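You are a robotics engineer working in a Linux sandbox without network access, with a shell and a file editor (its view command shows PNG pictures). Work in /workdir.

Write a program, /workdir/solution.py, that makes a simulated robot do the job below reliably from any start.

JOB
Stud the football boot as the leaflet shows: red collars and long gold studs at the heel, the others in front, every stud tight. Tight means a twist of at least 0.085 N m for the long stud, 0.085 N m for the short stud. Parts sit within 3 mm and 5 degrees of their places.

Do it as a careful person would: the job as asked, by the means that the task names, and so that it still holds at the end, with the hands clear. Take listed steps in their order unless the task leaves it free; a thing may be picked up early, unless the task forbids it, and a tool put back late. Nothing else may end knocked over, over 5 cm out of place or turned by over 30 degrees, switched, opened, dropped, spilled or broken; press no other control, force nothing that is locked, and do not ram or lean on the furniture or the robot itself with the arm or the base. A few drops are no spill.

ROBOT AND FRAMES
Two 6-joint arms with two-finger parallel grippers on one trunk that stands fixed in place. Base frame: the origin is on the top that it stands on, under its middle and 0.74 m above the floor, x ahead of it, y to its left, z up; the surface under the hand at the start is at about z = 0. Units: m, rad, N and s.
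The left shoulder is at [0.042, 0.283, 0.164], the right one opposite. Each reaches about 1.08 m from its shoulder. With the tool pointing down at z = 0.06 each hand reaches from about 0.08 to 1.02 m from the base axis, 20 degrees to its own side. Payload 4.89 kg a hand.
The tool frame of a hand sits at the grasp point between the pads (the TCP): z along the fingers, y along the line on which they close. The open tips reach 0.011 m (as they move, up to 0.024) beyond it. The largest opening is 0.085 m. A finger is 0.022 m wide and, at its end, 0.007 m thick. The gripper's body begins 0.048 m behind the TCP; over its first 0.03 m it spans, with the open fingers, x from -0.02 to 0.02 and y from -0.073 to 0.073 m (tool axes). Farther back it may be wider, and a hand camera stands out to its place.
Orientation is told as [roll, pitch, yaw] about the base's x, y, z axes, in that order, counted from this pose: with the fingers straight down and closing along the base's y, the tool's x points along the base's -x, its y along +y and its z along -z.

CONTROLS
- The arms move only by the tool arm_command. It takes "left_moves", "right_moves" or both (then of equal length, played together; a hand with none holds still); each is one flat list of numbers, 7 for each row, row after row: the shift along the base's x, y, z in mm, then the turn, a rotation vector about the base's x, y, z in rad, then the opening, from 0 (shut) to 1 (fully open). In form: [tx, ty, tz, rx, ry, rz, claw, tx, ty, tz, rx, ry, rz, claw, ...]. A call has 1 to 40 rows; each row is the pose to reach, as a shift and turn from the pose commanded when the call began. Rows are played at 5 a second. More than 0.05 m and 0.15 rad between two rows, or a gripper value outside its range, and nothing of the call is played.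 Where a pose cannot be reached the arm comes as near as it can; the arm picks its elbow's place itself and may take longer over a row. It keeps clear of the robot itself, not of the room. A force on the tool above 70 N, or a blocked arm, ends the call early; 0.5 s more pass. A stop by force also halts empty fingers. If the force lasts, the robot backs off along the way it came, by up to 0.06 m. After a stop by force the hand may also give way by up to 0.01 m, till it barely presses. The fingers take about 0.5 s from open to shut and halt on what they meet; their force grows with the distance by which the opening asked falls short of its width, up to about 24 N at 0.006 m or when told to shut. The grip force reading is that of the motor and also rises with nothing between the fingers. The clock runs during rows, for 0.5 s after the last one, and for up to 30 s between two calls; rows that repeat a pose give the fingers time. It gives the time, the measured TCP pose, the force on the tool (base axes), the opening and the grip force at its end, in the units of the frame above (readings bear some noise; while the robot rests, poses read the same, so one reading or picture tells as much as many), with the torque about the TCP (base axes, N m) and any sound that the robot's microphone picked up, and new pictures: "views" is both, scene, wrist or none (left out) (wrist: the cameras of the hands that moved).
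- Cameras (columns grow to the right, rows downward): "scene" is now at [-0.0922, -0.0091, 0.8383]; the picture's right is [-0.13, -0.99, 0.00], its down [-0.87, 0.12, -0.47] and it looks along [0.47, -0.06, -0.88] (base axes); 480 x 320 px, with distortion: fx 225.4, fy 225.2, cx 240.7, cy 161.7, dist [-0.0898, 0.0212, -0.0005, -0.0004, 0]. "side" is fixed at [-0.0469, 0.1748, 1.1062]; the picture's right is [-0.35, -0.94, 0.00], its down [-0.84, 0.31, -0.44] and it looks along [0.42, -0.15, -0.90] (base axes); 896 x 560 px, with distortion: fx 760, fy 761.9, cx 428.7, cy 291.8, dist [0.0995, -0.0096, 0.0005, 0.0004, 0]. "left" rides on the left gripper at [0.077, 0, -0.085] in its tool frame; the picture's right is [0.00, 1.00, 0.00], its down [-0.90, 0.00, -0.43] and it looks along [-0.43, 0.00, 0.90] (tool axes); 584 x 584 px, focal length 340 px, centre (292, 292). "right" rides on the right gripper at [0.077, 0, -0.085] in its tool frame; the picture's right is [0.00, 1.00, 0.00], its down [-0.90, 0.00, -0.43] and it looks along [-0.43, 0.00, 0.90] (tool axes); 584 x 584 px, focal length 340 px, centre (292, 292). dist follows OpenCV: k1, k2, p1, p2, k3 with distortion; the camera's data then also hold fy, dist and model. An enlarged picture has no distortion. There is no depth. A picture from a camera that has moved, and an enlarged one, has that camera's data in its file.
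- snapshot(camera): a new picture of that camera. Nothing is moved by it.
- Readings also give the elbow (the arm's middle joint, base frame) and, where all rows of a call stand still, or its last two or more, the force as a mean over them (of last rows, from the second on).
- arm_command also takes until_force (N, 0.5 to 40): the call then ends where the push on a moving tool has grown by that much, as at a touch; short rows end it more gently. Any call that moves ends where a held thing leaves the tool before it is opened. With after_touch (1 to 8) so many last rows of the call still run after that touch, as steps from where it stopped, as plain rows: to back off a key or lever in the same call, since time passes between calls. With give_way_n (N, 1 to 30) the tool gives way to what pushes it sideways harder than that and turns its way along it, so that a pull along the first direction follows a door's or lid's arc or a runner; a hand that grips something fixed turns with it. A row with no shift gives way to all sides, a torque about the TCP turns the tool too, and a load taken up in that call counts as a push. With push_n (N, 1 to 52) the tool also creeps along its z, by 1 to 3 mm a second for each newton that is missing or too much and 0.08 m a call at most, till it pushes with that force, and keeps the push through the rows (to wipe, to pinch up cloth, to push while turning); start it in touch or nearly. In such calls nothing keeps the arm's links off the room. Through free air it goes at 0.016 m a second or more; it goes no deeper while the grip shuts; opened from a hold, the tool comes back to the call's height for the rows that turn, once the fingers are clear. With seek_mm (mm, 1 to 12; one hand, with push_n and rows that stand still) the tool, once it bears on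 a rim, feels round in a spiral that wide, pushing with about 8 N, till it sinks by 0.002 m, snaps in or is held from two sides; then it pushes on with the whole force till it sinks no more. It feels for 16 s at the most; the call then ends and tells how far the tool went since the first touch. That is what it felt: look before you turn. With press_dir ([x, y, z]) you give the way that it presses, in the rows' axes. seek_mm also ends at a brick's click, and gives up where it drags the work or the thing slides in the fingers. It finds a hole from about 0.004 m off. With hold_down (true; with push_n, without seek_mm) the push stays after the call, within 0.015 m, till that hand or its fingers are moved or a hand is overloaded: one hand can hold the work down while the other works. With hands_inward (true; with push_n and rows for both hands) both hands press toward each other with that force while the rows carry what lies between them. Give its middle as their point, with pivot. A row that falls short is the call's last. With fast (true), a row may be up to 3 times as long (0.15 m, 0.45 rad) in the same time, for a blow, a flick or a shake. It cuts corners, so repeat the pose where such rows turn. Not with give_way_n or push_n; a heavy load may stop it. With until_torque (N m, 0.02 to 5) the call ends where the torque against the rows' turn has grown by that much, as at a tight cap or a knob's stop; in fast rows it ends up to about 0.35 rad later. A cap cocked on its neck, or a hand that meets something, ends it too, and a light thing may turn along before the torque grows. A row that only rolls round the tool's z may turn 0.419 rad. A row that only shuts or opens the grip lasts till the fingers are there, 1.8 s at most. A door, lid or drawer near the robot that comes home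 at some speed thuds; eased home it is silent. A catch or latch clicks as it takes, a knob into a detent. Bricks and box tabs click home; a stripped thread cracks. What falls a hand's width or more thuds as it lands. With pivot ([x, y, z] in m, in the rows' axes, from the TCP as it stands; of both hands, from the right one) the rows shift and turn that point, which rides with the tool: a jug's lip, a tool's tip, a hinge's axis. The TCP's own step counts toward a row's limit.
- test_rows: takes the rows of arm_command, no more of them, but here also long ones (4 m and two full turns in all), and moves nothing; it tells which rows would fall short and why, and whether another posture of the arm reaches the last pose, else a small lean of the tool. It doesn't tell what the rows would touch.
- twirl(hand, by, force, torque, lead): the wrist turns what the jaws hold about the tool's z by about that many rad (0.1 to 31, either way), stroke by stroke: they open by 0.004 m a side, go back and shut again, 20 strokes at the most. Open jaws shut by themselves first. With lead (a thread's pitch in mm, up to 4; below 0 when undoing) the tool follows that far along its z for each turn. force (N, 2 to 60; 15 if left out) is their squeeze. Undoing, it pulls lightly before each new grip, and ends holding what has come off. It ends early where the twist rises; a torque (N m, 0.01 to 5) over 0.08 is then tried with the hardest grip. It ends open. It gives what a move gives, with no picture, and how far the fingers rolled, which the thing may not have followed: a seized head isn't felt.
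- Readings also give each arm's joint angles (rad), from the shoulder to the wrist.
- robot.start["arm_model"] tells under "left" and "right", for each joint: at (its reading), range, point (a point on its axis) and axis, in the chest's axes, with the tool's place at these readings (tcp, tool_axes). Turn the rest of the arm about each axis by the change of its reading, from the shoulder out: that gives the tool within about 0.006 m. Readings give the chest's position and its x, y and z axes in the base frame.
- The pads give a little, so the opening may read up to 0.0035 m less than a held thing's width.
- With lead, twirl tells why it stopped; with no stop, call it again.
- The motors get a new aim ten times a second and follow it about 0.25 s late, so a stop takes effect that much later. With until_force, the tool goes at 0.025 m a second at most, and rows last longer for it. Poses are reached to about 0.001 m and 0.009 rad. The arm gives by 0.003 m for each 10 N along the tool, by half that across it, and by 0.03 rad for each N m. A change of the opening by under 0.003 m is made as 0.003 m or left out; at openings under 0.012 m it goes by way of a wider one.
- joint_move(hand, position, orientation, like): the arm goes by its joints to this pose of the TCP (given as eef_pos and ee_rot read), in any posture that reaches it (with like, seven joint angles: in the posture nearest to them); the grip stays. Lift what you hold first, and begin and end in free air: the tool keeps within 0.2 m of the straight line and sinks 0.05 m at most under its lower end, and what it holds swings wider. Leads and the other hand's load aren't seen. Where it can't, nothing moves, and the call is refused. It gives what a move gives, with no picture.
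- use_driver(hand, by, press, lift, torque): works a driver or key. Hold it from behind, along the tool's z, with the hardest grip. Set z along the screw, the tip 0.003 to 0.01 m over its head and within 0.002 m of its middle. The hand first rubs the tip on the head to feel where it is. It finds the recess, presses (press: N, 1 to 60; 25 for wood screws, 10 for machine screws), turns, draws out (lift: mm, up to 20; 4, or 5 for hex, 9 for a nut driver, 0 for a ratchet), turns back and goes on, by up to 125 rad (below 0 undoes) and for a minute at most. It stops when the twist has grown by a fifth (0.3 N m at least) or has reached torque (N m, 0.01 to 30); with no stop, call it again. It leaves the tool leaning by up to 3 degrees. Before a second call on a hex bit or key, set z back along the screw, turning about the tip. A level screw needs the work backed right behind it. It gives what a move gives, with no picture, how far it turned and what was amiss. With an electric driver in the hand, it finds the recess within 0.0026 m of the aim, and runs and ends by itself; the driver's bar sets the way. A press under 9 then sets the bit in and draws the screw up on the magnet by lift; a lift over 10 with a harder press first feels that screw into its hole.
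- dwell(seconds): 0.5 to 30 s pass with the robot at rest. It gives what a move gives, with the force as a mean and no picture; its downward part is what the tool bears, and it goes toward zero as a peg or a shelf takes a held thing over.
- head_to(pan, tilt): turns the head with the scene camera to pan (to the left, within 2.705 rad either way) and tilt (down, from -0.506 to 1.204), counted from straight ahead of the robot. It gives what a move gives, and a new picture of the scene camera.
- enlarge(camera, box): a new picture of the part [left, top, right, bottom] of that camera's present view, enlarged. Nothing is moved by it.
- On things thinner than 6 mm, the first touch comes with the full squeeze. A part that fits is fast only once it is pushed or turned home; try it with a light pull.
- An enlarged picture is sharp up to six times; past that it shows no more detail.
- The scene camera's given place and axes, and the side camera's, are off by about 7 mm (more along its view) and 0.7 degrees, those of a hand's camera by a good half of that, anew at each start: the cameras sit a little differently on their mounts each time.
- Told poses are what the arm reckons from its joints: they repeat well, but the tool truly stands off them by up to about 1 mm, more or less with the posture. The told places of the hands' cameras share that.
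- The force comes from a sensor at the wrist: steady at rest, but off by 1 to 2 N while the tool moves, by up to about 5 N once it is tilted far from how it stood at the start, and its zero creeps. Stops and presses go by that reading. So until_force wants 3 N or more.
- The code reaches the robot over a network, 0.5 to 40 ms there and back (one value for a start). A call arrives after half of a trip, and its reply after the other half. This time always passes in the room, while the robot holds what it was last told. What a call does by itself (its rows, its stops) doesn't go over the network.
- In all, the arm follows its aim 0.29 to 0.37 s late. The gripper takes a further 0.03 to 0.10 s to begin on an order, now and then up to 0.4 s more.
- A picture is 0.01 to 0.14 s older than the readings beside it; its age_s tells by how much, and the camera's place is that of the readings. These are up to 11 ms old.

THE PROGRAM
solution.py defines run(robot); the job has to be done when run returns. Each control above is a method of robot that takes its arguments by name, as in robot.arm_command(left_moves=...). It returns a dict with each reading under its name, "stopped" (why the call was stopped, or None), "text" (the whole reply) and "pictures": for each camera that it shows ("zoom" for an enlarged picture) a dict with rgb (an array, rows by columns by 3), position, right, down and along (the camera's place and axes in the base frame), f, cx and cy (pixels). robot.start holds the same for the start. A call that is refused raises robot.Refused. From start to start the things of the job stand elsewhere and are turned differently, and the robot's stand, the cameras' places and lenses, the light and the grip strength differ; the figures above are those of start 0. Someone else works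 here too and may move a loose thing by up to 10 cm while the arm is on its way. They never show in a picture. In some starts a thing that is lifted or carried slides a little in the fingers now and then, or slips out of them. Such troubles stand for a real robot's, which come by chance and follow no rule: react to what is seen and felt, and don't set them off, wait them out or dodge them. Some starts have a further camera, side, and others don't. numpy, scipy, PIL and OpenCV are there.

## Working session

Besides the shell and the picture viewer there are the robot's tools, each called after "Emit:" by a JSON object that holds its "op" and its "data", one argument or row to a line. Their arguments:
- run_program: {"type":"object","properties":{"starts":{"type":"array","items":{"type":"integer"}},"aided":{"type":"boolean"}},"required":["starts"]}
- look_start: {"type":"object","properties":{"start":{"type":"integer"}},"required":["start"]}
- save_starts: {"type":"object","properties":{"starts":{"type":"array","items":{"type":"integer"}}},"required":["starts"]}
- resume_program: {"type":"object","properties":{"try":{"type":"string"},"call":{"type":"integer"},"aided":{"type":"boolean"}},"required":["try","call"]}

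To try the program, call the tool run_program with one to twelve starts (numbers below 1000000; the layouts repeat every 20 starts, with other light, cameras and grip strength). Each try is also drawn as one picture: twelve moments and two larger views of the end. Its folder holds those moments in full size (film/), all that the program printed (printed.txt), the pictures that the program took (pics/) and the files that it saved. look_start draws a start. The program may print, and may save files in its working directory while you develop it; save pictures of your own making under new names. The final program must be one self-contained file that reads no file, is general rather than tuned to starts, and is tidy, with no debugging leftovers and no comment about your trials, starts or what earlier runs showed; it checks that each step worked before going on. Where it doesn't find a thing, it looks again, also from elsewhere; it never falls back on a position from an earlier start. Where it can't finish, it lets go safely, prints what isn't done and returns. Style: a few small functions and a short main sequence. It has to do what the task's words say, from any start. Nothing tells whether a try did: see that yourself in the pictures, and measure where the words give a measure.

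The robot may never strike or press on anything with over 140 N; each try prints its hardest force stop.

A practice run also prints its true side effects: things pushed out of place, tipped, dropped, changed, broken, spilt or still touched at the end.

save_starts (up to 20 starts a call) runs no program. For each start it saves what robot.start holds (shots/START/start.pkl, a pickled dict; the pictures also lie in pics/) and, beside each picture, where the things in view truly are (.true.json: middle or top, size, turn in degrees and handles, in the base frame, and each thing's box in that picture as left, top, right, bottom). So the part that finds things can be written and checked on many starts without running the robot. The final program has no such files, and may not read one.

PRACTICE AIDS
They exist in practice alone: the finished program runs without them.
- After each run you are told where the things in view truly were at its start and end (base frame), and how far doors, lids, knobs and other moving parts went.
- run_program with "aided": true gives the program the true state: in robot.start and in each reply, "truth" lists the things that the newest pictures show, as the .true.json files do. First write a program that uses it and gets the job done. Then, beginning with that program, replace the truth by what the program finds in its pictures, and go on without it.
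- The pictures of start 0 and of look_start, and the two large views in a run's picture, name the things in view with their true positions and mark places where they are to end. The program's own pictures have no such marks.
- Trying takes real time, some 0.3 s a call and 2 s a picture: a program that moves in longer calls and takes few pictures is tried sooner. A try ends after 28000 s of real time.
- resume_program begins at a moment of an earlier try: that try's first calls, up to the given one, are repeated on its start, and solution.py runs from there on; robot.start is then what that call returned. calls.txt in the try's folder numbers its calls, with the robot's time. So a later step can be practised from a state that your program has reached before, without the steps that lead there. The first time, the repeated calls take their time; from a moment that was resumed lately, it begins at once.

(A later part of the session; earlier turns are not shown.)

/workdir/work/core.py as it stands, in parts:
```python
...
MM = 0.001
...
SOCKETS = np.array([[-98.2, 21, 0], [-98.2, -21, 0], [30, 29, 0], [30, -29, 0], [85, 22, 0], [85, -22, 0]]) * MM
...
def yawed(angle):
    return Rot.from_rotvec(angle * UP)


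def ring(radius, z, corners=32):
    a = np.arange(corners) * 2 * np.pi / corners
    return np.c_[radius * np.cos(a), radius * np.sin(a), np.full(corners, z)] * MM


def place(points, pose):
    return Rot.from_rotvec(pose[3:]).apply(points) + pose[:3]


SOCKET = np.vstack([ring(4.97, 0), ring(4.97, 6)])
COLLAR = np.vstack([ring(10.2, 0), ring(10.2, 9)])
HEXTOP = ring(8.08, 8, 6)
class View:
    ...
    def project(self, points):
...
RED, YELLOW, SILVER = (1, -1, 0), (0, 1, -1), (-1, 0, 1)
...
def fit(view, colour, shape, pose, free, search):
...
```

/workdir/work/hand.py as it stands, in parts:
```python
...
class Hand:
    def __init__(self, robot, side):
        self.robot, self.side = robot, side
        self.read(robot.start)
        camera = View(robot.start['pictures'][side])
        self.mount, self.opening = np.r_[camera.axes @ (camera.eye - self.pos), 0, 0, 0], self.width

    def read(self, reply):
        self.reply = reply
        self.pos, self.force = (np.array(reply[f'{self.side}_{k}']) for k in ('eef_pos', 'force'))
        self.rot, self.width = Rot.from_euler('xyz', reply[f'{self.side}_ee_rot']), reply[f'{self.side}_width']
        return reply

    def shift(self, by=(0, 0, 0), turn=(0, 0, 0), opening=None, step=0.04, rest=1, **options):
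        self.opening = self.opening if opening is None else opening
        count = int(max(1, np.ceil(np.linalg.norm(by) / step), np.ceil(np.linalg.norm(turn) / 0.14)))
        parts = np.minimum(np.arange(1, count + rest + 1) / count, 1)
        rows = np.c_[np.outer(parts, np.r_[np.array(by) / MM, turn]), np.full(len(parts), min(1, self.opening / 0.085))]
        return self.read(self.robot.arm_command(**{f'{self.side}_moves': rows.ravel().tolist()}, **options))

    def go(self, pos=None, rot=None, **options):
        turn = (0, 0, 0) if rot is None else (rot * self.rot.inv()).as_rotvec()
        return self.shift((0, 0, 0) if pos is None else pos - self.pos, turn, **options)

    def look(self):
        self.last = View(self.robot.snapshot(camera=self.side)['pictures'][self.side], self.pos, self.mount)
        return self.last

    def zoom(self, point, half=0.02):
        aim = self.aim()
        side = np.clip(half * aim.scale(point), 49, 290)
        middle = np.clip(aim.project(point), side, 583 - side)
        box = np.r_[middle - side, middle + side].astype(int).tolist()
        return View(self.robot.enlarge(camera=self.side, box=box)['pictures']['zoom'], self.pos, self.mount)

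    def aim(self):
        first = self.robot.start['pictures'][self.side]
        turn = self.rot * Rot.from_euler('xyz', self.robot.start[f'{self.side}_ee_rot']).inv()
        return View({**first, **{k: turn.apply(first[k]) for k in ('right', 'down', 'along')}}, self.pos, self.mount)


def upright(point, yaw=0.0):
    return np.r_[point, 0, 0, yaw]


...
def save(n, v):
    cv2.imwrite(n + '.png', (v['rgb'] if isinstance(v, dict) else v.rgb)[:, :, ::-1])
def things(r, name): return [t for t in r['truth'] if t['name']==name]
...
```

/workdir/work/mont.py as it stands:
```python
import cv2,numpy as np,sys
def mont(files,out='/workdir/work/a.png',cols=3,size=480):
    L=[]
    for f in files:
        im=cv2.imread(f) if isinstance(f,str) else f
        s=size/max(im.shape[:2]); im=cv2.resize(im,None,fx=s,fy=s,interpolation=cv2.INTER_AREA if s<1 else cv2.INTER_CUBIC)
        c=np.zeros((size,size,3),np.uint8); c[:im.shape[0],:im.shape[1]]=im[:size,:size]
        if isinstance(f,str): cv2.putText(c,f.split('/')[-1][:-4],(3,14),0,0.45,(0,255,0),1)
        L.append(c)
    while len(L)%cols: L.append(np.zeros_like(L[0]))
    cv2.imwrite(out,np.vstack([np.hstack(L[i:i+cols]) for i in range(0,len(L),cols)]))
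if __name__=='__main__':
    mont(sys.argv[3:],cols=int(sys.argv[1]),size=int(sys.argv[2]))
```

```bash
cd /workdir; tail -3 runs/005_start1/calls.txt | cut -c1-200; python3 - <<'E'
s=open('work/hand.py').read()
s=s.replace('''        camera = View(robot.start['pictures'][side])
''','''        self.first = robot.start['pictures'].get(side) or robot.snapshot(camera=side)['pictures'][side]
        camera = View(self.first)
''').replace("first = self.robot.start['pictures'][self.side]","first = self.first")
s+='''
def st(h, tag): print(tag, 'pos', h.pos, 'rot', h.rot.as_rotvec(), 'F', h.force, 'T', h.reply[h.side+'_torque'], 'w', h.width, h.reply[h.side+'_finger_force'], (h.reply['stopped'] or '')[:200], 't', h.reply['t'])
def extra(h): print('   ', [l for l in h.reply['text'].split('\\n') if not l.startswith(('left_','right_','chest','head','t:'))])
'''
open('work/hand.py','w').write(s)
s=open('work/core.py').read().replace('ring(10.2, 0), ring(10.2, 9)','ring(10.48, 0), ring(10.48, 9)')
open('work/core.py','w').write(s)
E
cat work/core.py work/hand.py > solution.py; cat >> solution.py <<'E'
def run(robot):
    R = Hand(robot,'right')
    R.mount=np.array([-0.0026, -0.0332, -0.106 ,  0.0001, -0.0048,  0.0012]); boot=np.array([0.3524, 0.0927, 0.165 , 0.    , 0.    , 4.8496])
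    g=np.array([0.309,-0.192,0.020])
    R.go(g+[0.077,0,0.06], yawed(0), opening=0.024); v=R.zoom(g); save('s1',v)
    F=[fit(v,YELLOW,HEXTOP,upright(g,a),(0,1,5),0.003) for a in (0,0.35,0.7)]; print(F)
    pose=max(F,key=lambda f:f[1])[0]
    g2=g+[0.0,0.045,0]; v=R.zoom(g2); save('s1b',v); print([fit(v,SILVER,HEXTOP,upright(g2,a),(0,1,5),0.003) for a in (0,0.35,0.7)])
    yaw=(pose[5]+np.pi/6)%(np.pi/3)-np.pi/6
    R.go(pose[:3]+[0,0,0.05], yawed(yaw)); st(R,'above')
    R.shift([0,0,-0.032], until_force=4); st(R,'touch')
    R.shift([0,0,0.002]); st(R,'up')
    R.shift(opening=0.0); st(R,'grip'); save('s2', R.zoom(g+[0,0,.008]))
    R.shift([0,0,0.03]); st(R,'lift'); save('s3', R.zoom(g+[0,0,0.038]))
    R.go([R.pos[0],R.pos[1],0.25])
    s = place(SOCKETS, boot)[0]
    R.go(s+[0,0,0.07]); st(R,'hover'); v=R.zoom(s+[0,0,0.02],0.03); save('s4', v)
    pose, sup = fit(v, RED, COLLAR, upright(s), (0,1), 0.005); print(pose, sup, s)
    R.go(pose[:3]+[0,0,0.046]); st(R,'above')
    R.shift([0,0,-0.015], until_force=4); st(R,'touch'); save('s5', R.zoom(s+[0,0,0.02]))
    R.shift(push_n=8, seek_mm=2); st(R,'seek'); extra(R)
    for k in range(4):
        R.read(robot.twirl(hand='right', by=6.3 if k==0 else 15, force=15, torque=0.12, lead=0.8)); st(R,'twirl'); extra(R); save(f's6{k}', R.zoom(s+[0,0,0.02]))
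    R.opening=0.03; R.shift(); R.shift([0,0,0.05],views='wrist'); print(things(R.reply,'long stud'))
E
```

```text
55 90.2 s arm_command
56 90.3 s enlarge
57 92.2 s arm_command
```

Emit:
{"op": "resume_program", "data": {
  "try": "005_start1",
  "call": 57,
  "aided": true
}}

```text
start 1: the program ran to its end; ended at 285 s after 28 calls; force stops 0; side effects: none; picture: runs/008_start1/film.png
truly, at the start (base frame, m): football boot middle [0.352, 0.093, 0.086], turned -82.0 degrees; red stud collar middle [0.348, 0.377, 0.014], turned -171.0 degrees; red stud collar middle [0.324, 0.275, 0.014], turned -49.0 degrees; yellow stud collar middle [0.305, 0.375, 0.014], turned -90.0 degrees; yellow stud collar middle [0.305, 0.33, 0.014], turned -90.0 degrees; yellow stud collar middle [0.365, 0.33, 0.014], turned -90.0 degrees; yellow stud collar middle [0.365, 0.285, 0.014], turned -90.0 degrees; long stud middle [0.309, -0.192, 0.025], turned -88.0 degrees; long stud middle [0.371, -0.235, 0.025], turned -88.0 degrees; short stud middle [0.308, -0.147, 0.023], turned -88.0 degrees; short stud middle [0.368, -0.145, 0.023], turned -88.0 degrees; short stud middle [0.369, -0.19, 0.023], turned -88.0 degrees; short stud middle [0.311, -0.237, 0.023], turned -88.0 degrees; boot leaflet middle [0.57, 0.38, 0.133], turned -91.0 degrees; stud board middle [0.339, -0.191, 0.01], turned -88.0 degrees; collar board middle [0.335, 0.33, 0.005], turned -90.0 degrees
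truly, at the end (base frame, m): football boot middle [0.352, 0.093, 0.086], turned -82.0 degrees; red stud collar middle [0.359, 0.193, 0.169], turned 168.0 degrees; red stud collar middle [0.324, 0.275, 0.014], turned -49.0 degrees; yellow stud collar middle [0.305, 0.375, 0.014], turned -90.0 degrees; yellow stud collar middle [0.305, 0.33, 0.014], turned -90.0 degrees; yellow stud collar middle [0.365, 0.33, 0.014], turned -90.0 degrees; yellow stud collar middle [0.365, 0.285, 0.014], turned -90.0 degrees; long stud middle [0.36, 0.193, 0.178], turned 49.0 degrees; long stud middle [0.371, -0.235, 0.025], turned -88.0 degrees; short stud middle [0.308, -0.147, 0.023], turned -88.0 degrees; short stud middle [0.368, -0.145, 0.023], turned -88.0 degrees; short stud middle [0.369, -0.19, 0.023], turned -88.0 degrees; short stud middle [0.311, -0.237, 0.023], turned -88.0 degrees; collar board middle [0.335, 0.33, 0.005], turned -90.0 degrees; boot leaflet middle [0.57, 0.38, 0.133], turned -91.0 degrees
s on the row's line, as far along as the tool got t 97.8
up pos [ 0.3094 -0.1924  0.0459] rot [ 0.004  -0.0019  0.038 ] F [-0.3  0.5  0.2] T [-0.09, -0.04, 0.0] w 0.0241 0.2  t 98.9
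grip pos [ 0.3094 -0.1924  0.0458] rot [ 0.004  -0.0019  0.038 ] F [-0.2  0.5  0.3] T [-0.1, -0.04, 0.0] w 0.014 21.9  t 100.2
lift pos [ 0.3092 -0.1927  0.076 ] rot [ 0.004  -0.0019  0.038 ] F [-0.1  0.9 -0.4] T [-0.16, -0.02, -0.03] w 0.014 21.8  t 101.3
hover pos [0.3602 0.1931 0.2352] rot [ 0.004  -0.0019  0.038 ] F [ 0.  -0.4  0.3] T [0.04, -0.02, 0.0] w 0.014 21.7  t 106.1
[0.3601 0.1925 0.165  0.     0.     0.    ] 0.9583333333333334 [0.3598 0.1928 0.165 ]
above pos [0.3605 0.1924 0.2112] rot [ 0.0041 -0.0039  0.038 ] F [ 0.8 -0.2  0.7] T [0.02, 0.11, 0.03] w 0.014 21.6  t 107.2
touch pos [0.3603 0.1927 0.2039] rot [ 0.0041 -0.0039  0.038 ] F [0.9 1.5 1.5] T [-0.21, 0.12, 0.01] w 0.014 22.1 stopped in row 2 (right hand): the force on the tool changed by as much as was asked; the commanded pose now lies on the row's line, as far along as the tool got t 108.5
seek pos [0.36   0.1926 0.2029] rot [ 0.008  -0.0039  0.021 ] F [1.2 3.1 8.5] T [-0.05, 0.0, 0.03] w 0.014 21.7  t 125.8
    ["right joints allow a turn about the tool's z of: [2.094, -3.84]", 'the right tool went since the first touch: [0.0, -0.0001, -0.0012]']
twirl pos [0.3598 0.1927 0.2017] rot [0.015  0.0002 0.025 ] F [-0.2  0.5 -0.3] T [-0.08, -0.01, 0.02] w 0.022 0.1  t 153.5
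    ['fingers rolled: 6.301', 'strokes: 4']
twirl pos [0.36   0.1922 0.1998] rot [ 0.0218 -0.0026  0.7331] F [-0.2  0.4  0.2] T [-0.07, -0.03, 0.01] w 0.022 0.1  t 212.6
    ['fingers rolled: 14.992', 'strokes: 7']
twirl pos [0.36   0.1924 0.1984] rot [0.0258 0.0036 0.277 ] F [0.  0.6 0.6] T [-0.09, 0.0, 0.01] w 0.022 0.1 the twist at the wrist rose to the torque asked for t 270.7
    ['fingers rolled: 13.579', 'strokes: 7', 'stopped: the twist at the wrist rose to the torque asked for']
twirl pos [0.3599 0.1925 0.1985] rot [0.0209 0.0029 0.276 ] F [ 0.2 -0.4 -0.2] T [0.04, 0.04, 0.01] w 0.022 0.1 the twist at the wrist rose to the torque asked for t 282.0
    ['fingers rolled: 0.0', 'strokes: 2', 'stopped: the twist at the wrist rose to the torque asked for']
[{'name': 'long stud', 'centre': [0.36, 0.193, 0.178], 'size': [0.014, 0.016, 0.025], 'yaw': 49.0, 'tilt': 0, 'foot_top_z': [0.166, 0.191]}, {'name': 'long stud', 'centre': [0.371, -0.235, 0.025], 'size': [0.014, 0.016, 0.025], 'yaw': -88.0, 'tilt': 0, 'foot_top_z': [0.012, 0.037]}]
```

```bash
cd /workdir/runs/008_start1; head -4 printed.txt | cut -c1-400; python3 /workdir/work/mont.py 4 360 s*.png
```

```text
[(array([ 0.3095, -0.1921,  0.02  ,  0.    ,  0.    ,  0.0357]), np.float64(1.0)), (array([ 0.3095, -0.1921,  0.02  ,  0.    ,  0.    ,  0.036 ]), np.float64(1.0)), (array([ 0.3095, -0.1921,  0.02  ,  0.    ,  0.    ,  1.0809]), np.float64(1.0))]
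[(array([ 0.3078, -0.1469,  0.02  ,  0.    ,  0.    ,  0.0376]), np.float64(1.0)), (array([ 0.3078, -0.1469,  0.02  ,  0.    ,  0.    ,  0.0368]), np.float64(1.0)), (array([ 0.3078, -0.1469,  0.02  ,  0.    ,  0.    ,  1.0838]), np.float64(1.0))]
above pos [ 0.3093 -0.1925  0.07  ] rot [ 0.0041 -0.0039  0.038 ] F [0.6 0.3 0.4] T [-0.06, 0.11, -0.01] w 0.0241 0.1  t 95.8
touch pos [ 0.3095 -0.1924  0.0441] rot [ 0.002 -0.002  0.038] F [0.1 1.3 2.2] T [-0.22, 0.03, 0.02] w 0.0241 0.0 stopped in row 2 (right hand): the force on the tool changed by as much as was asked; the commanded pose now lies on the row's line, as far along as the tool got t 97.8
```

View /workdir/work/a.png

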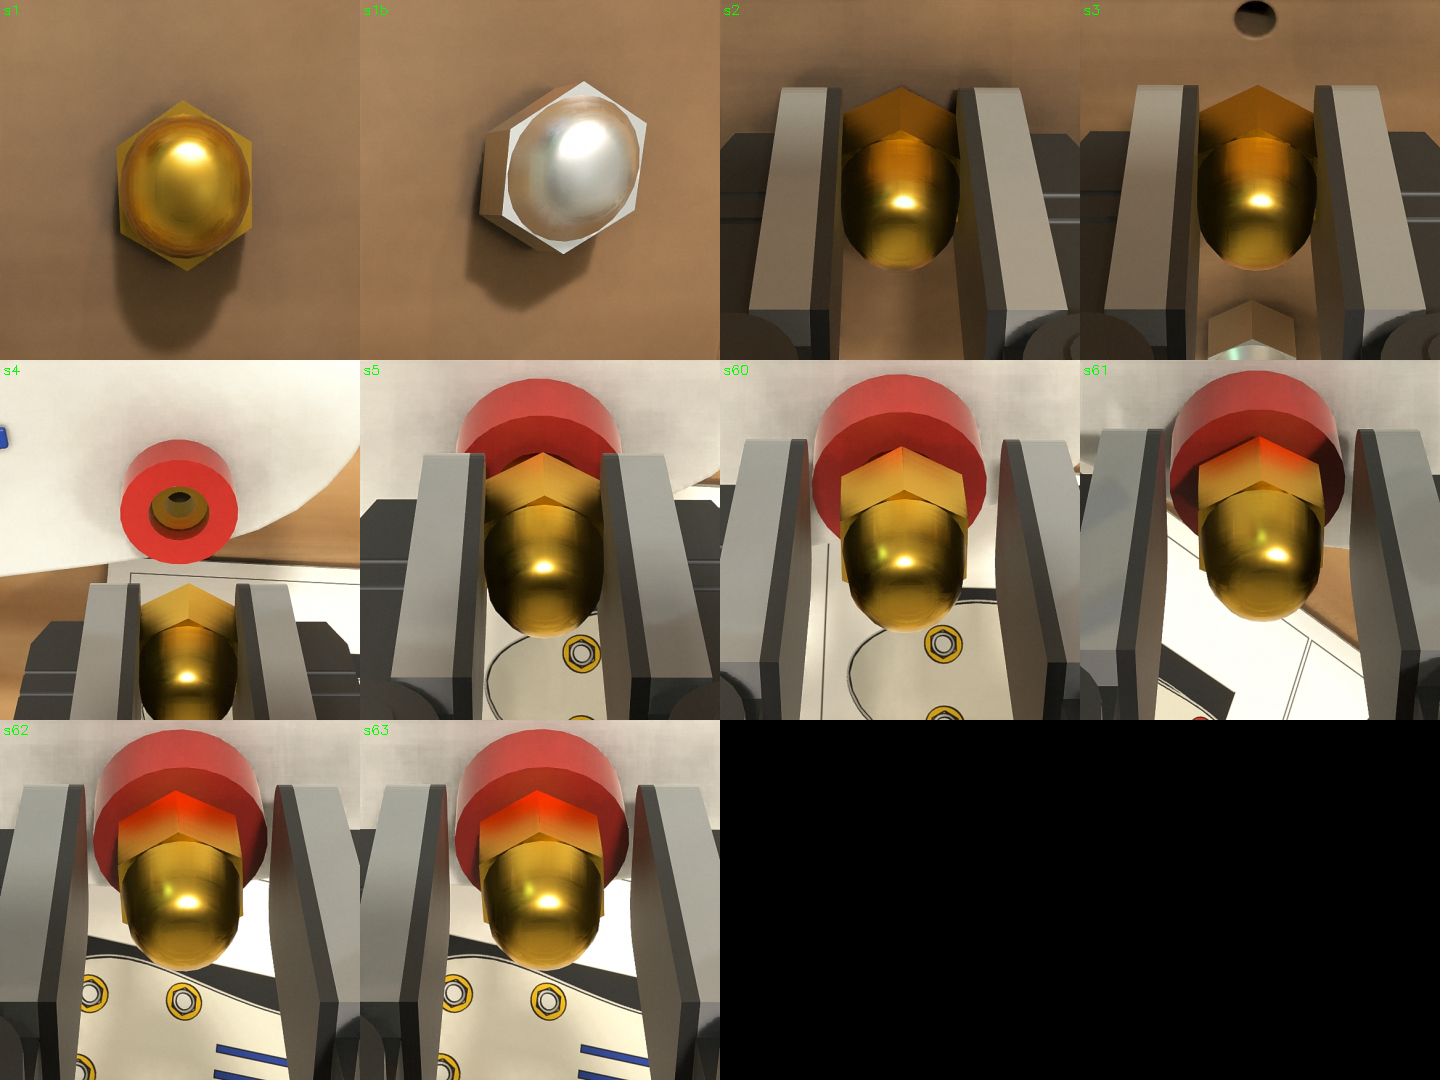

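```bash
cd /workdir; sed -n '56,75p' runs/008_start1/calls.txt | cut -c1-100
cat work/core.py work/hand.py > solution.py; cat >> solution.py <<'E'
def run(robot):
    R = Hand(robot,'right'); R.opening=0
    s=np.array([0.3599,0.1927,0.165])
    for off in (0,0.8,1.3,2.0,2.6):
        print('== off',off)
        R.go(s+[0,off*MM,0.046], yawed(1.5)); st(R,'above')
        R.shift([0,0,-0.015], until_force=4); st(R,'touch')
        R.shift(push_n=5, rest=3); st(R,'push')
        R.shift(turn=(0,0,-3.0), push_n=5); st(R,'roll'); extra(R)
        R.shift([0,0,0.005], until_force=3, step=0.001); st(R,'pull')
        save(f'o{off}', R.zoom(s+[0,0,0.02]))
        if R.reply['stopped']:
            R.shift(turn=(0,0,3.0)); R.shift(turn=(0,0,0.8)); st(R,'undo')
            R.shift([0,0,0.008], until_force=3, step=0.001); st(R,'pull')
            if R.reply['stopped']: break
        else: R.shift([0,0,0.005])
    R.shift(views='wrist'); print(things(R.reply,'long stud'))
E
```

```text
56 90.3 s enlarge
57 92.2 s arm_command
58 92.2 s snapshot
59 94.3 s arm_command
60 94.3 s enlarge
61 94.4 s enlarge
62 95.8 s arm_command
63 97.8 s arm_command
64 98.9 s arm_command
65 100.2 s arm_command
66 100.2 s enlarge
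67 101.3 s arm_command
68 101.3 s enlarge
69 103.2 s arm_command
70 106.1 s arm_command
71 106.1 s enlarge
72 107.2 s arm_command
73 108.5 s arm_command
74 108.5 s enlarge
75 125.8 s arm_command
```

Emit:
{"op": "resume_program", "data": {
  "try": "008_start1",
  "call": 72,
  "aided": true
}}

```text
start 1: the program ran to its end; ended at 194 s after 38 calls; force stops 0; side effects: footy stud0 is still touched; picture: runs/009_start1/film.png
truly, at the start (base frame, m): football boot middle [0.352, 0.093, 0.086], turned -82.0 degrees; red stud collar middle [0.348, 0.377, 0.014], turned -171.0 degrees; red stud collar middle [0.324, 0.275, 0.014], turned -49.0 degrees; yellow stud collar middle [0.305, 0.375, 0.014], turned -90.0 degrees; yellow stud collar middle [0.305, 0.33, 0.014], turned -90.0 degrees; yellow stud collar middle [0.365, 0.33, 0.014], turned -90.0 degrees; yellow stud collar middle [0.365, 0.285, 0.014], turned -90.0 degrees; long stud middle [0.309, -0.192, 0.025], turned -88.0 degrees; long stud middle [0.371, -0.235, 0.025], turned -88.0 degrees; short stud middle [0.308, -0.147, 0.023], turned -88.0 degrees; short stud middle [0.368, -0.145, 0.023], turned -88.0 degrees; short stud middle [0.369, -0.19, 0.023], turned -88.0 degrees; short stud middle [0.311, -0.237, 0.023], turned -88.0 degrees; boot leaflet middle [0.57, 0.38, 0.133], turned -91.0 degrees; stud board middle [0.339, -0.191, 0.01], turned -88.0 degrees; collar board middle [0.335, 0.33, 0.005], turned -90.0 degrees
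truly, at the end (base frame, m): football boot middle [0.352, 0.093, 0.086], turned -82.0 degrees; red stud collar middle [0.36, 0.193, 0.17], turned -171.0 degrees; red stud collar middle [0.324, 0.275, 0.014], turned -49.0 degrees; yellow stud collar middle [0.305, 0.375, 0.014], turned -90.0 degrees; yellow stud collar middle [0.305, 0.33, 0.014], turned -90.0 degrees; yellow stud collar middle [0.365, 0.33, 0.014], turned -90.0 degrees; yellow stud collar middle [0.365, 0.285, 0.014], turned -90.0 degrees; long stud middle [0.36, 0.193, 0.185], turned 42.0 degrees; long stud middle [0.371, -0.235, 0.025], turned -88.0 degrees; short stud middle [0.308, -0.147, 0.023], turned -88.0 degrees; short stud middle [0.368, -0.145, 0.023], turned -88.0 degrees; short stud middle [0.369, -0.19, 0.023], turned -88.0 degrees; short stud middle [0.311, -0.237, 0.023], turned -88.0 degrees; collar board middle [0.335, 0.33, 0.005], turned -90.0 degrees; boot leaflet middle [0.57, 0.38, 0.133], turned -91.0 degrees; stud board middle [0.339, -0.191, 0.01], turned -88.0 degrees
5.1] T [-0.04, 0.02, 0.01] w 0.014 21.8  t 156.0
roll pos [0.3599 0.1921 0.2033] rot [-0.0015 -0.0016 -1.494 ] F [ 0.7 -3.1  2.4] T [-0.21, -0.02, 0.0] w 0.014 21.8  t 161.2
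    ["right joints allow a turn about the tool's z of: [0.524, -5.411]"]
pull pos [0.3599 0.1922 0.2033] rot [-0.0015 -0.0016 -1.494 ] F [ 0.8 -3.2  0. ] T [-0.07, -0.01, 0.0] w 0.014 21.9 stopped in row 5 (right hand): the force on the tool changed by as much as was asked; the commanded pose now lies on the row's line, as far along as the tool got t 162.8
undo pos [0.3598 0.1934 0.2036] rot [-0.0038 -0.0024  2.304 ] F [-0.1 -0.6  0.7] T [0.05, 0.07, -0.01] w 0.014 22.5  t 170.1
pull pos [0.3599 0.1935 0.2115] rot [-0.0038 -0.0024  2.302 ] F [ 0.2  0.  -0.3] T [-0.01, 0.04, 0.01] w 0.014 21.9  t 172.6
== off 2.0
above pos [0.3602 0.1947 0.2108] rot [0.0001 0.0031 1.503 ] F [ 0.  -0.2 -0.1] T [0.01, 0.03, 0.02] w 0.014 21.8  t 174.7
touch pos [0.3599 0.1943 0.2037] rot [0.0001 0.0031 1.503 ] F [0.5 0.1 1.1] T [-0.06, 0.1, 0.02] w 0.014 21.9 stopped in row 2 (right hand): the force on the tool changed by as much as was asked; the commanded pose now lies on the row's line, as far along as the tool got t 175.9
push pos [0.3599 0.1943 0.2037] rot [0.0001 0.0031 1.503 ] F [ 0.1 -0.7  4.6] T [-0.08, 0.11, 0.02] w 0.014 22.0  t 177.4
roll pos [0.3601 0.1918 0.2031] rot [-0.0068 -0.0042 -1.494 ] F [ -2.4 -10.6   5.4] T [-0.34, 0.04, 0.05] w 0.014 21.7  t 182.7
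    ["right joints allow a turn about the tool's z of: [0.524, -5.411]"]
pull pos [0.3601 0.1918 0.2031] rot [-0.0083 -0.0058 -1.494 ] F [ 0.3 -3.   0.5] T [-0.06, 0.04, 0.01] w 0.014 22.3 stopped in row 3 (right hand): the force on the tool changed by as much as was asked; the commanded pose now lies on the row's line, as far along as the tool got t 183.8
undo pos [0.3594 0.1941 0.2034] rot [-0.0019  0.005   2.302 ] F [-0.8 -0.7 -0.1] T [0.03, 0.02, 0.03] w 0.014 22.0  t 191.2
pull pos [0.3595 0.1944 0.2052] rot [-0.0029  0.0027  2.302 ] F [-1.   0.5  0.1] T [-0.14, -0.07, 0.01] w 0.014 22.2 stopped in row 5 (right hand): the force on the tool changed by as much as was asked; the commanded pose now lies on the row's line, as far along as the tool got t 192.8
[{'name': 'long stud', 'centre': [0.36, 0.193, 0.185], 'size': [0.014, 0.016, 0.025], 'yaw': 42.0, 'tilt': 0, 'foot_top_z': [0.172, 0.197]}, {'name': 'long stud', 'centre': [0.371, -0.235, 0.025], 'size': [0.014, 0.016, 0.025], 'yaw': -88.0, 'tilt': 0, 'foot_top_z': [0.012, 0.037]}]
```

```bash
cd /workdir/runs/009_start1; cut -c1-190 printed.txt
```

```text
== off 0
above pos [0.3601 0.1928 0.211 ] rot [-0.0032 -0.003   1.499 ] F [0.5 0.9 0.1] T [-0.14, 0.08, 0.0] w 0.014 21.9  t 110.3
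touch pos [0.36   0.1931 0.2041] rot [-0.0016 -0.0015  1.499 ] F [-0.4  1.1  1. ] T [-0.11, -0.06, 0.03] w 0.014 21.9 stopped in row 2 (right hand): the force on the tool changed by as much 
push pos [0.36   0.1931 0.2041] rot [-0.0032 -0.003   1.499 ] F [-0.9  0.   4.8] T [-0.12, -0.05, 0.02] w 0.014 22.1  t 113.0
roll pos [0.3601 0.1926 0.2037] rot [-0.0024  0.0022 -1.498 ] F [ 0.4 -3.7  5.2] T [-0.17, 0.04, 0.01] w 0.014 21.5  t 118.3
    ["right joints allow a turn about the tool's z of: [0.524, -5.411]"]
pull pos [0.3601 0.1926 0.2037] rot [-0.0024  0.0022 -1.498 ] F [ 0.7 -0.2  0.4] T [-0.04, 0.02, 0.0] w 0.014 22.0 stopped in row 5 (right hand): the force on the tool changed by as much as 
undo pos [0.3599 0.1931 0.204 ] rot [ 0.0001 -0.0028  2.299 ] F [-0.3  0.3  0.3] T [-0.07, -0.03, 0.01] w 0.014 21.7  t 127.2
pull pos [0.3596 0.193  0.2112] rot [ 0.0001 -0.0028  2.297 ] F [0.5 0.9 0.3] T [-0.14, 0.08, 0.0] w 0.014 21.9  t 129.7
== off 0.8
above pos [0.3607 0.1935 0.2109] rot [0.0016 0.0015 1.503 ] F [ 0.3  0.5 -0.7] T [-0.08, 0.06, -0.01] w 0.014 22.0  t 131.7
touch pos [0.36   0.1929 0.2039] rot [0.0016 0.0015 1.503 ] F [0.2 0.3 1.3] T [-0.05, -0.01, 0.01] w 0.014 21.4 stopped in row 2 (right hand): the force on the tool changed by as much as was
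push pos [0.36   0.1929 0.2038] rot [0.0016 0.0015 1.503 ] F [-0.2 -0.3  5.3] T [-0.09, 0.04, 0.02] w 0.014 21.4  t 134.5
roll pos [0.3599 0.1925 0.2034] rot [ 0.0001 -0.0031 -1.496 ] F [-0.3 -3.3  5.3] T [-0.13, 0.03, 0.04] w 0.014 21.5  t 139.7
    ["right joints allow a turn about the tool's z of: [0.524, -5.411]"]
pull pos [0.36   0.1924 0.2034] rot [ 0.0001 -0.0031 -1.498 ] F [0.  0.3 0.1] T [-0.13, -0.01, 0.03] w 0.014 21.5 stopped in row 5 (right hand): the force on the tool changed by as much as w
undo pos [0.36   0.1929 0.2038] rot [-0.0023  0.001   2.304 ] F [-0.8 -0.3 -0.2] T [0.02, -0.11, 0.01] w 0.014 21.9  t 148.7
pull pos [0.3599 0.193  0.2113] rot [-0.0023  0.001   2.302 ] F [-0.3  0.6 -0.3] T [-0.11, -0.03, -0.02] w 0.014 21.6  t 151.2
== off 1.3
above pos [0.3595 0.1942 0.2109] rot [-0.0015  0.0016  1.504 ] F [0.1 0.2 0.3] T [-0.04, 0.04, 0.0] w 0.014 21.6  t 153.2
touch pos [0.3601 0.1937 0.2037] rot [-0.0015  0.0016  1.504 ] F [ 0.3 -0.4  1.2] T [0.02, 0.0, 0.02] w 0.014 21.7 stopped in row 2 (right hand): the force on the tool changed by as much as 
push pos [0.3601 0.1936 0.2037] rot [-0.0031  0.0001  1.504 ] F [-0.3 -0.9  5.1] T [-0.04, 0.02, 0.01] w 0.014 21.8  t 156.0
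roll pos [0.3599 0.1921 0.2033] rot [-0.0015 -0.0016 -1.494 ] F [ 0.7 -3.1  2.4] T [-0.21, -0.02, 0.0] w 0.014 21.8  t 161.2
    ["right joints allow a turn about the tool's z of: [0.524, -5.411]"]
pull pos [0.3599 0.1922 0.2033] rot [-0.0015 -0.0016 -1.494 ] F [ 0.8 -3.2  0. ] T [-0.07, -0.01, 0.0] w 0.014 21.9 stopped in row 5 (right hand): the force on the tool changed by as much as
undo pos [0.3598 0.1934 0.2036] rot [-0.0038 -0.0024  2.304 ] F [-0.1 -0.6  0.7] T [0.05, 0.07, -0.01] w 0.014 22.5  t 170.1
pull pos [0.3599 0.1935 0.2115] rot [-0.0038 -0.0024  2.302 ] F [ 0.2  0.  -0.3] T [-0.01, 0.04, 0.01] w 0.014 21.9  t 172.6
== off 2.0
above pos [0.3602 0.1947 0.2108] rot [0.0001 0.0031 1.503 ] F [ 0.  -0.2 -0.1] T [0.01, 0.03, 0.02] w 0.014 21.8  t 174.7
touch pos [0.3599 0.1943 0.2037] rot [0.0001 0.0031 1.503 ] F [0.5 0.1 1.1] T [-0.06, 0.1, 0.02] w 0.014 21.9 stopped in row 2 (right hand): the force on the tool changed by as much as was a
push pos [0.3599 0.1943 0.2037] rot [0.0001 0.0031 1.503 ] F [ 0.1 -0.7  4.6] T [-0.08, 0.11, 0.02] w 0.014 22.0  t 177.4
roll pos [0.3601 0.1918 0.2031] rot [-0.0068 -0.0042 -1.494 ] F [ -2.4 -10.6   5.4] T [-0.34, 0.04, 0.05] w 0.014 21.7  t 182.7
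    ["right joints allow a turn about the tool's z of: [0.524, -5.411]"]
pull pos [0.3601 0.1918 0.2031] rot [-0.0083 -0.0058 -1.494 ] F [ 0.3 -3.   0.5] T [-0.06, 0.04, 0.01] w 0.014 22.3 stopped in row 3 (right hand): the force on the tool changed by as much as
undo pos [0.3594 0.1941 0.2034] rot [-0.0019  0.005   2.302 ] F [-0.8 -0.7 -0.1] T [0.03, 0.02, 0.03] w 0.014 22.0  t 191.2
pull pos [0.3595 0.1944 0.2052] rot [-0.0029  0.0027  2.302 ] F [-1.   0.5  0.1] T [-0.14, -0.07, 0.01] w 0.014 22.2 stopped in row 5 (right hand): the force on the tool changed by as much a
[{'name': 'long stud', 'centre': [0.36, 0.193, 0.185], 'size': [0.014, 0.016, 0.025], 'yaw': 42.0, 'tilt': 0, 'foot_top_z': [0.172, 0.197]}, {'name': 'long stud', 'centre': [0.371, -0.235, 0
```

```bash
cd /workdir; cat work/core.py work/hand.py > solution.py; cat >> solution.py <<'E'
import pickle
def run(robot):
    L, R = Hand(robot,'left'), Hand(robot,'right')
    L.go([0.40,0.15,0.33], yawed(0), opening=0.032)
    R.go([0.46,-0.15,0.41], Rot.from_euler('x',1.57))
    for a in (0,0.8,2.4):
        L.go(None, yawed(a)); save(f'hand{a}', R.zoom(L.pos+[0,0,0.07],0.11))
    L.go([0.33,0.40,0.35], yawed(0))
    R.go([0.42,-0.25,0.3], Rot.from_euler('x',1.3)); R.go([0.43,-0.22,0.14])
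    v=R.look(); save('bootside', v); pickle.dump(v.picture, open('side.pkl','wb'))
E
```

```text
(no output)
```

Emit:
{"op": "run_program", "data": {
  "starts": [7],
  "aided": true
}}

```text
start 7: the program ran to its end; ended at 20 s after 12 calls; force stops 0; side effects: none; picture: runs/010_start7/film.png
truly, at the start (base frame, m): football boot middle [0.357, 0.09, 0.086], turned -1.0 degrees; red stud collar middle [0.364, 0.301, 0.014], turned -89.0 degrees; red stud collar middle [0.305, 0.21, 0.014], turned -89.0 degrees; yellow stud collar middle [0.312, 0.304, 0.014], turned 56.0 degrees; yellow stud collar middle [0.305, 0.255, 0.014], turned -89.0 degrees; yellow stud collar middle [0.365, 0.256, 0.014], turned -89.0 degrees; yellow stud collar middle [0.365, 0.211, 0.014], turned -89.0 degrees; long stud middle [0.296, -0.219, 0.025], turned -90.0 degrees; long stud middle [0.356, -0.264, 0.025], turned -90.0 degrees; short stud middle [0.297, -0.174, 0.023], turned -90.0 degrees; short stud middle [0.357, -0.174, 0.023], turned -90.0 degrees; short stud middle [0.356, -0.219, 0.023], turned -90.0 degrees; short stud middle [0.296, -0.264, 0.023], turned -90.0 degrees; boot leaflet middle [0.568, 0.398, 0.133], turned -92.0 degrees; stud board middle [0.326, -0.219, 0.01], turned -90.0 degrees
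truly, at the end (base frame, m): football boot middle [0.357, 0.09, 0.086], turned -1.0 degrees; red stud collar middle [0.364, 0.301, 0.014], turned -89.0 degrees; red stud collar middle [0.305, 0.21, 0.014], turned -89.0 degrees; yellow stud collar middle [0.312, 0.304, 0.014], turned 56.0 degrees; yellow stud collar middle [0.305, 0.255, 0.014], turned -89.0 degrees; yellow stud collar middle [0.365, 0.256, 0.014], turned -89.0 degrees; yellow stud collar middle [0.365, 0.211, 0.014], turned -89.0 degrees; long stud middle [0.296, -0.219, 0.025], turned -90.0 degrees; long stud middle [0.356, -0.264, 0.025], turned -90.0 degrees; short stud middle [0.297, -0.174, 0.023], turned -90.0 degrees; short stud middle [0.357, -0.174, 0.023], turned -90.0 degrees; short stud middle [0.356, -0.219, 0.023], turned -90.0 degrees; short stud middle [0.296, -0.264, 0.023], turned -90.0 degrees; stud board middle [0.326, -0.219, 0.01], turned -90.0 degrees; yellow duster middle [0.422, -0.478, 0.022], its own corners [[0.392, -0.524, 0.001], [0.307, -0.465, 0.001], [0.458, -0.506, 0.052], [0.48, -0.561, 0.001]], 20% lying open; boot leaflet middle [0.568, 0.398, 0.133], turned -92.0 degrees
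```

```bash
cd /workdir; cat > work/t4.py <<'E'
import sys,pickle; sys.path.insert(0,'work')
from core import *
from mont import mont
p=pickle.load(open('runs/010_start7/side.pkl','rb'))
v=View(p); xs,zs=np.meshgrid(np.arange(-.16,.16,.0005),np.arange(.26,-.06,-.0005))
px=v.project(np.stack([xs,0*xs,zs],-1)+[0.357,0.09,0]).astype(np.float32)
im=cv2.remap(v.rgb,px,None,cv2.INTER_CUBIC)[:,:,::-1].copy()
for x in range(-160,160,20): cv2.line(im,(320+2*x,0),(320+2*x,800),(0,255,0) if x else (0,0,255),1); cv2.putText(im,str(x),(320+2*x,630),0,.35,(0,0,255))
for z in range(-20,260,20): cv2.line(im,(0,520-2*z),(640,520-2*z),(0,255,0) if z else (0,0,255),1); cv2.putText(im,str(z),(0,520-2*z),0,.4,(0,0,255))
mont(['runs/010_start7/hand0.png','runs/010_start7/hand0.8.png','runs/010_start7/hand2.4.png',im],cols=2,size=600)
E
python3 work/t4.py
```

```text
(no output)
```

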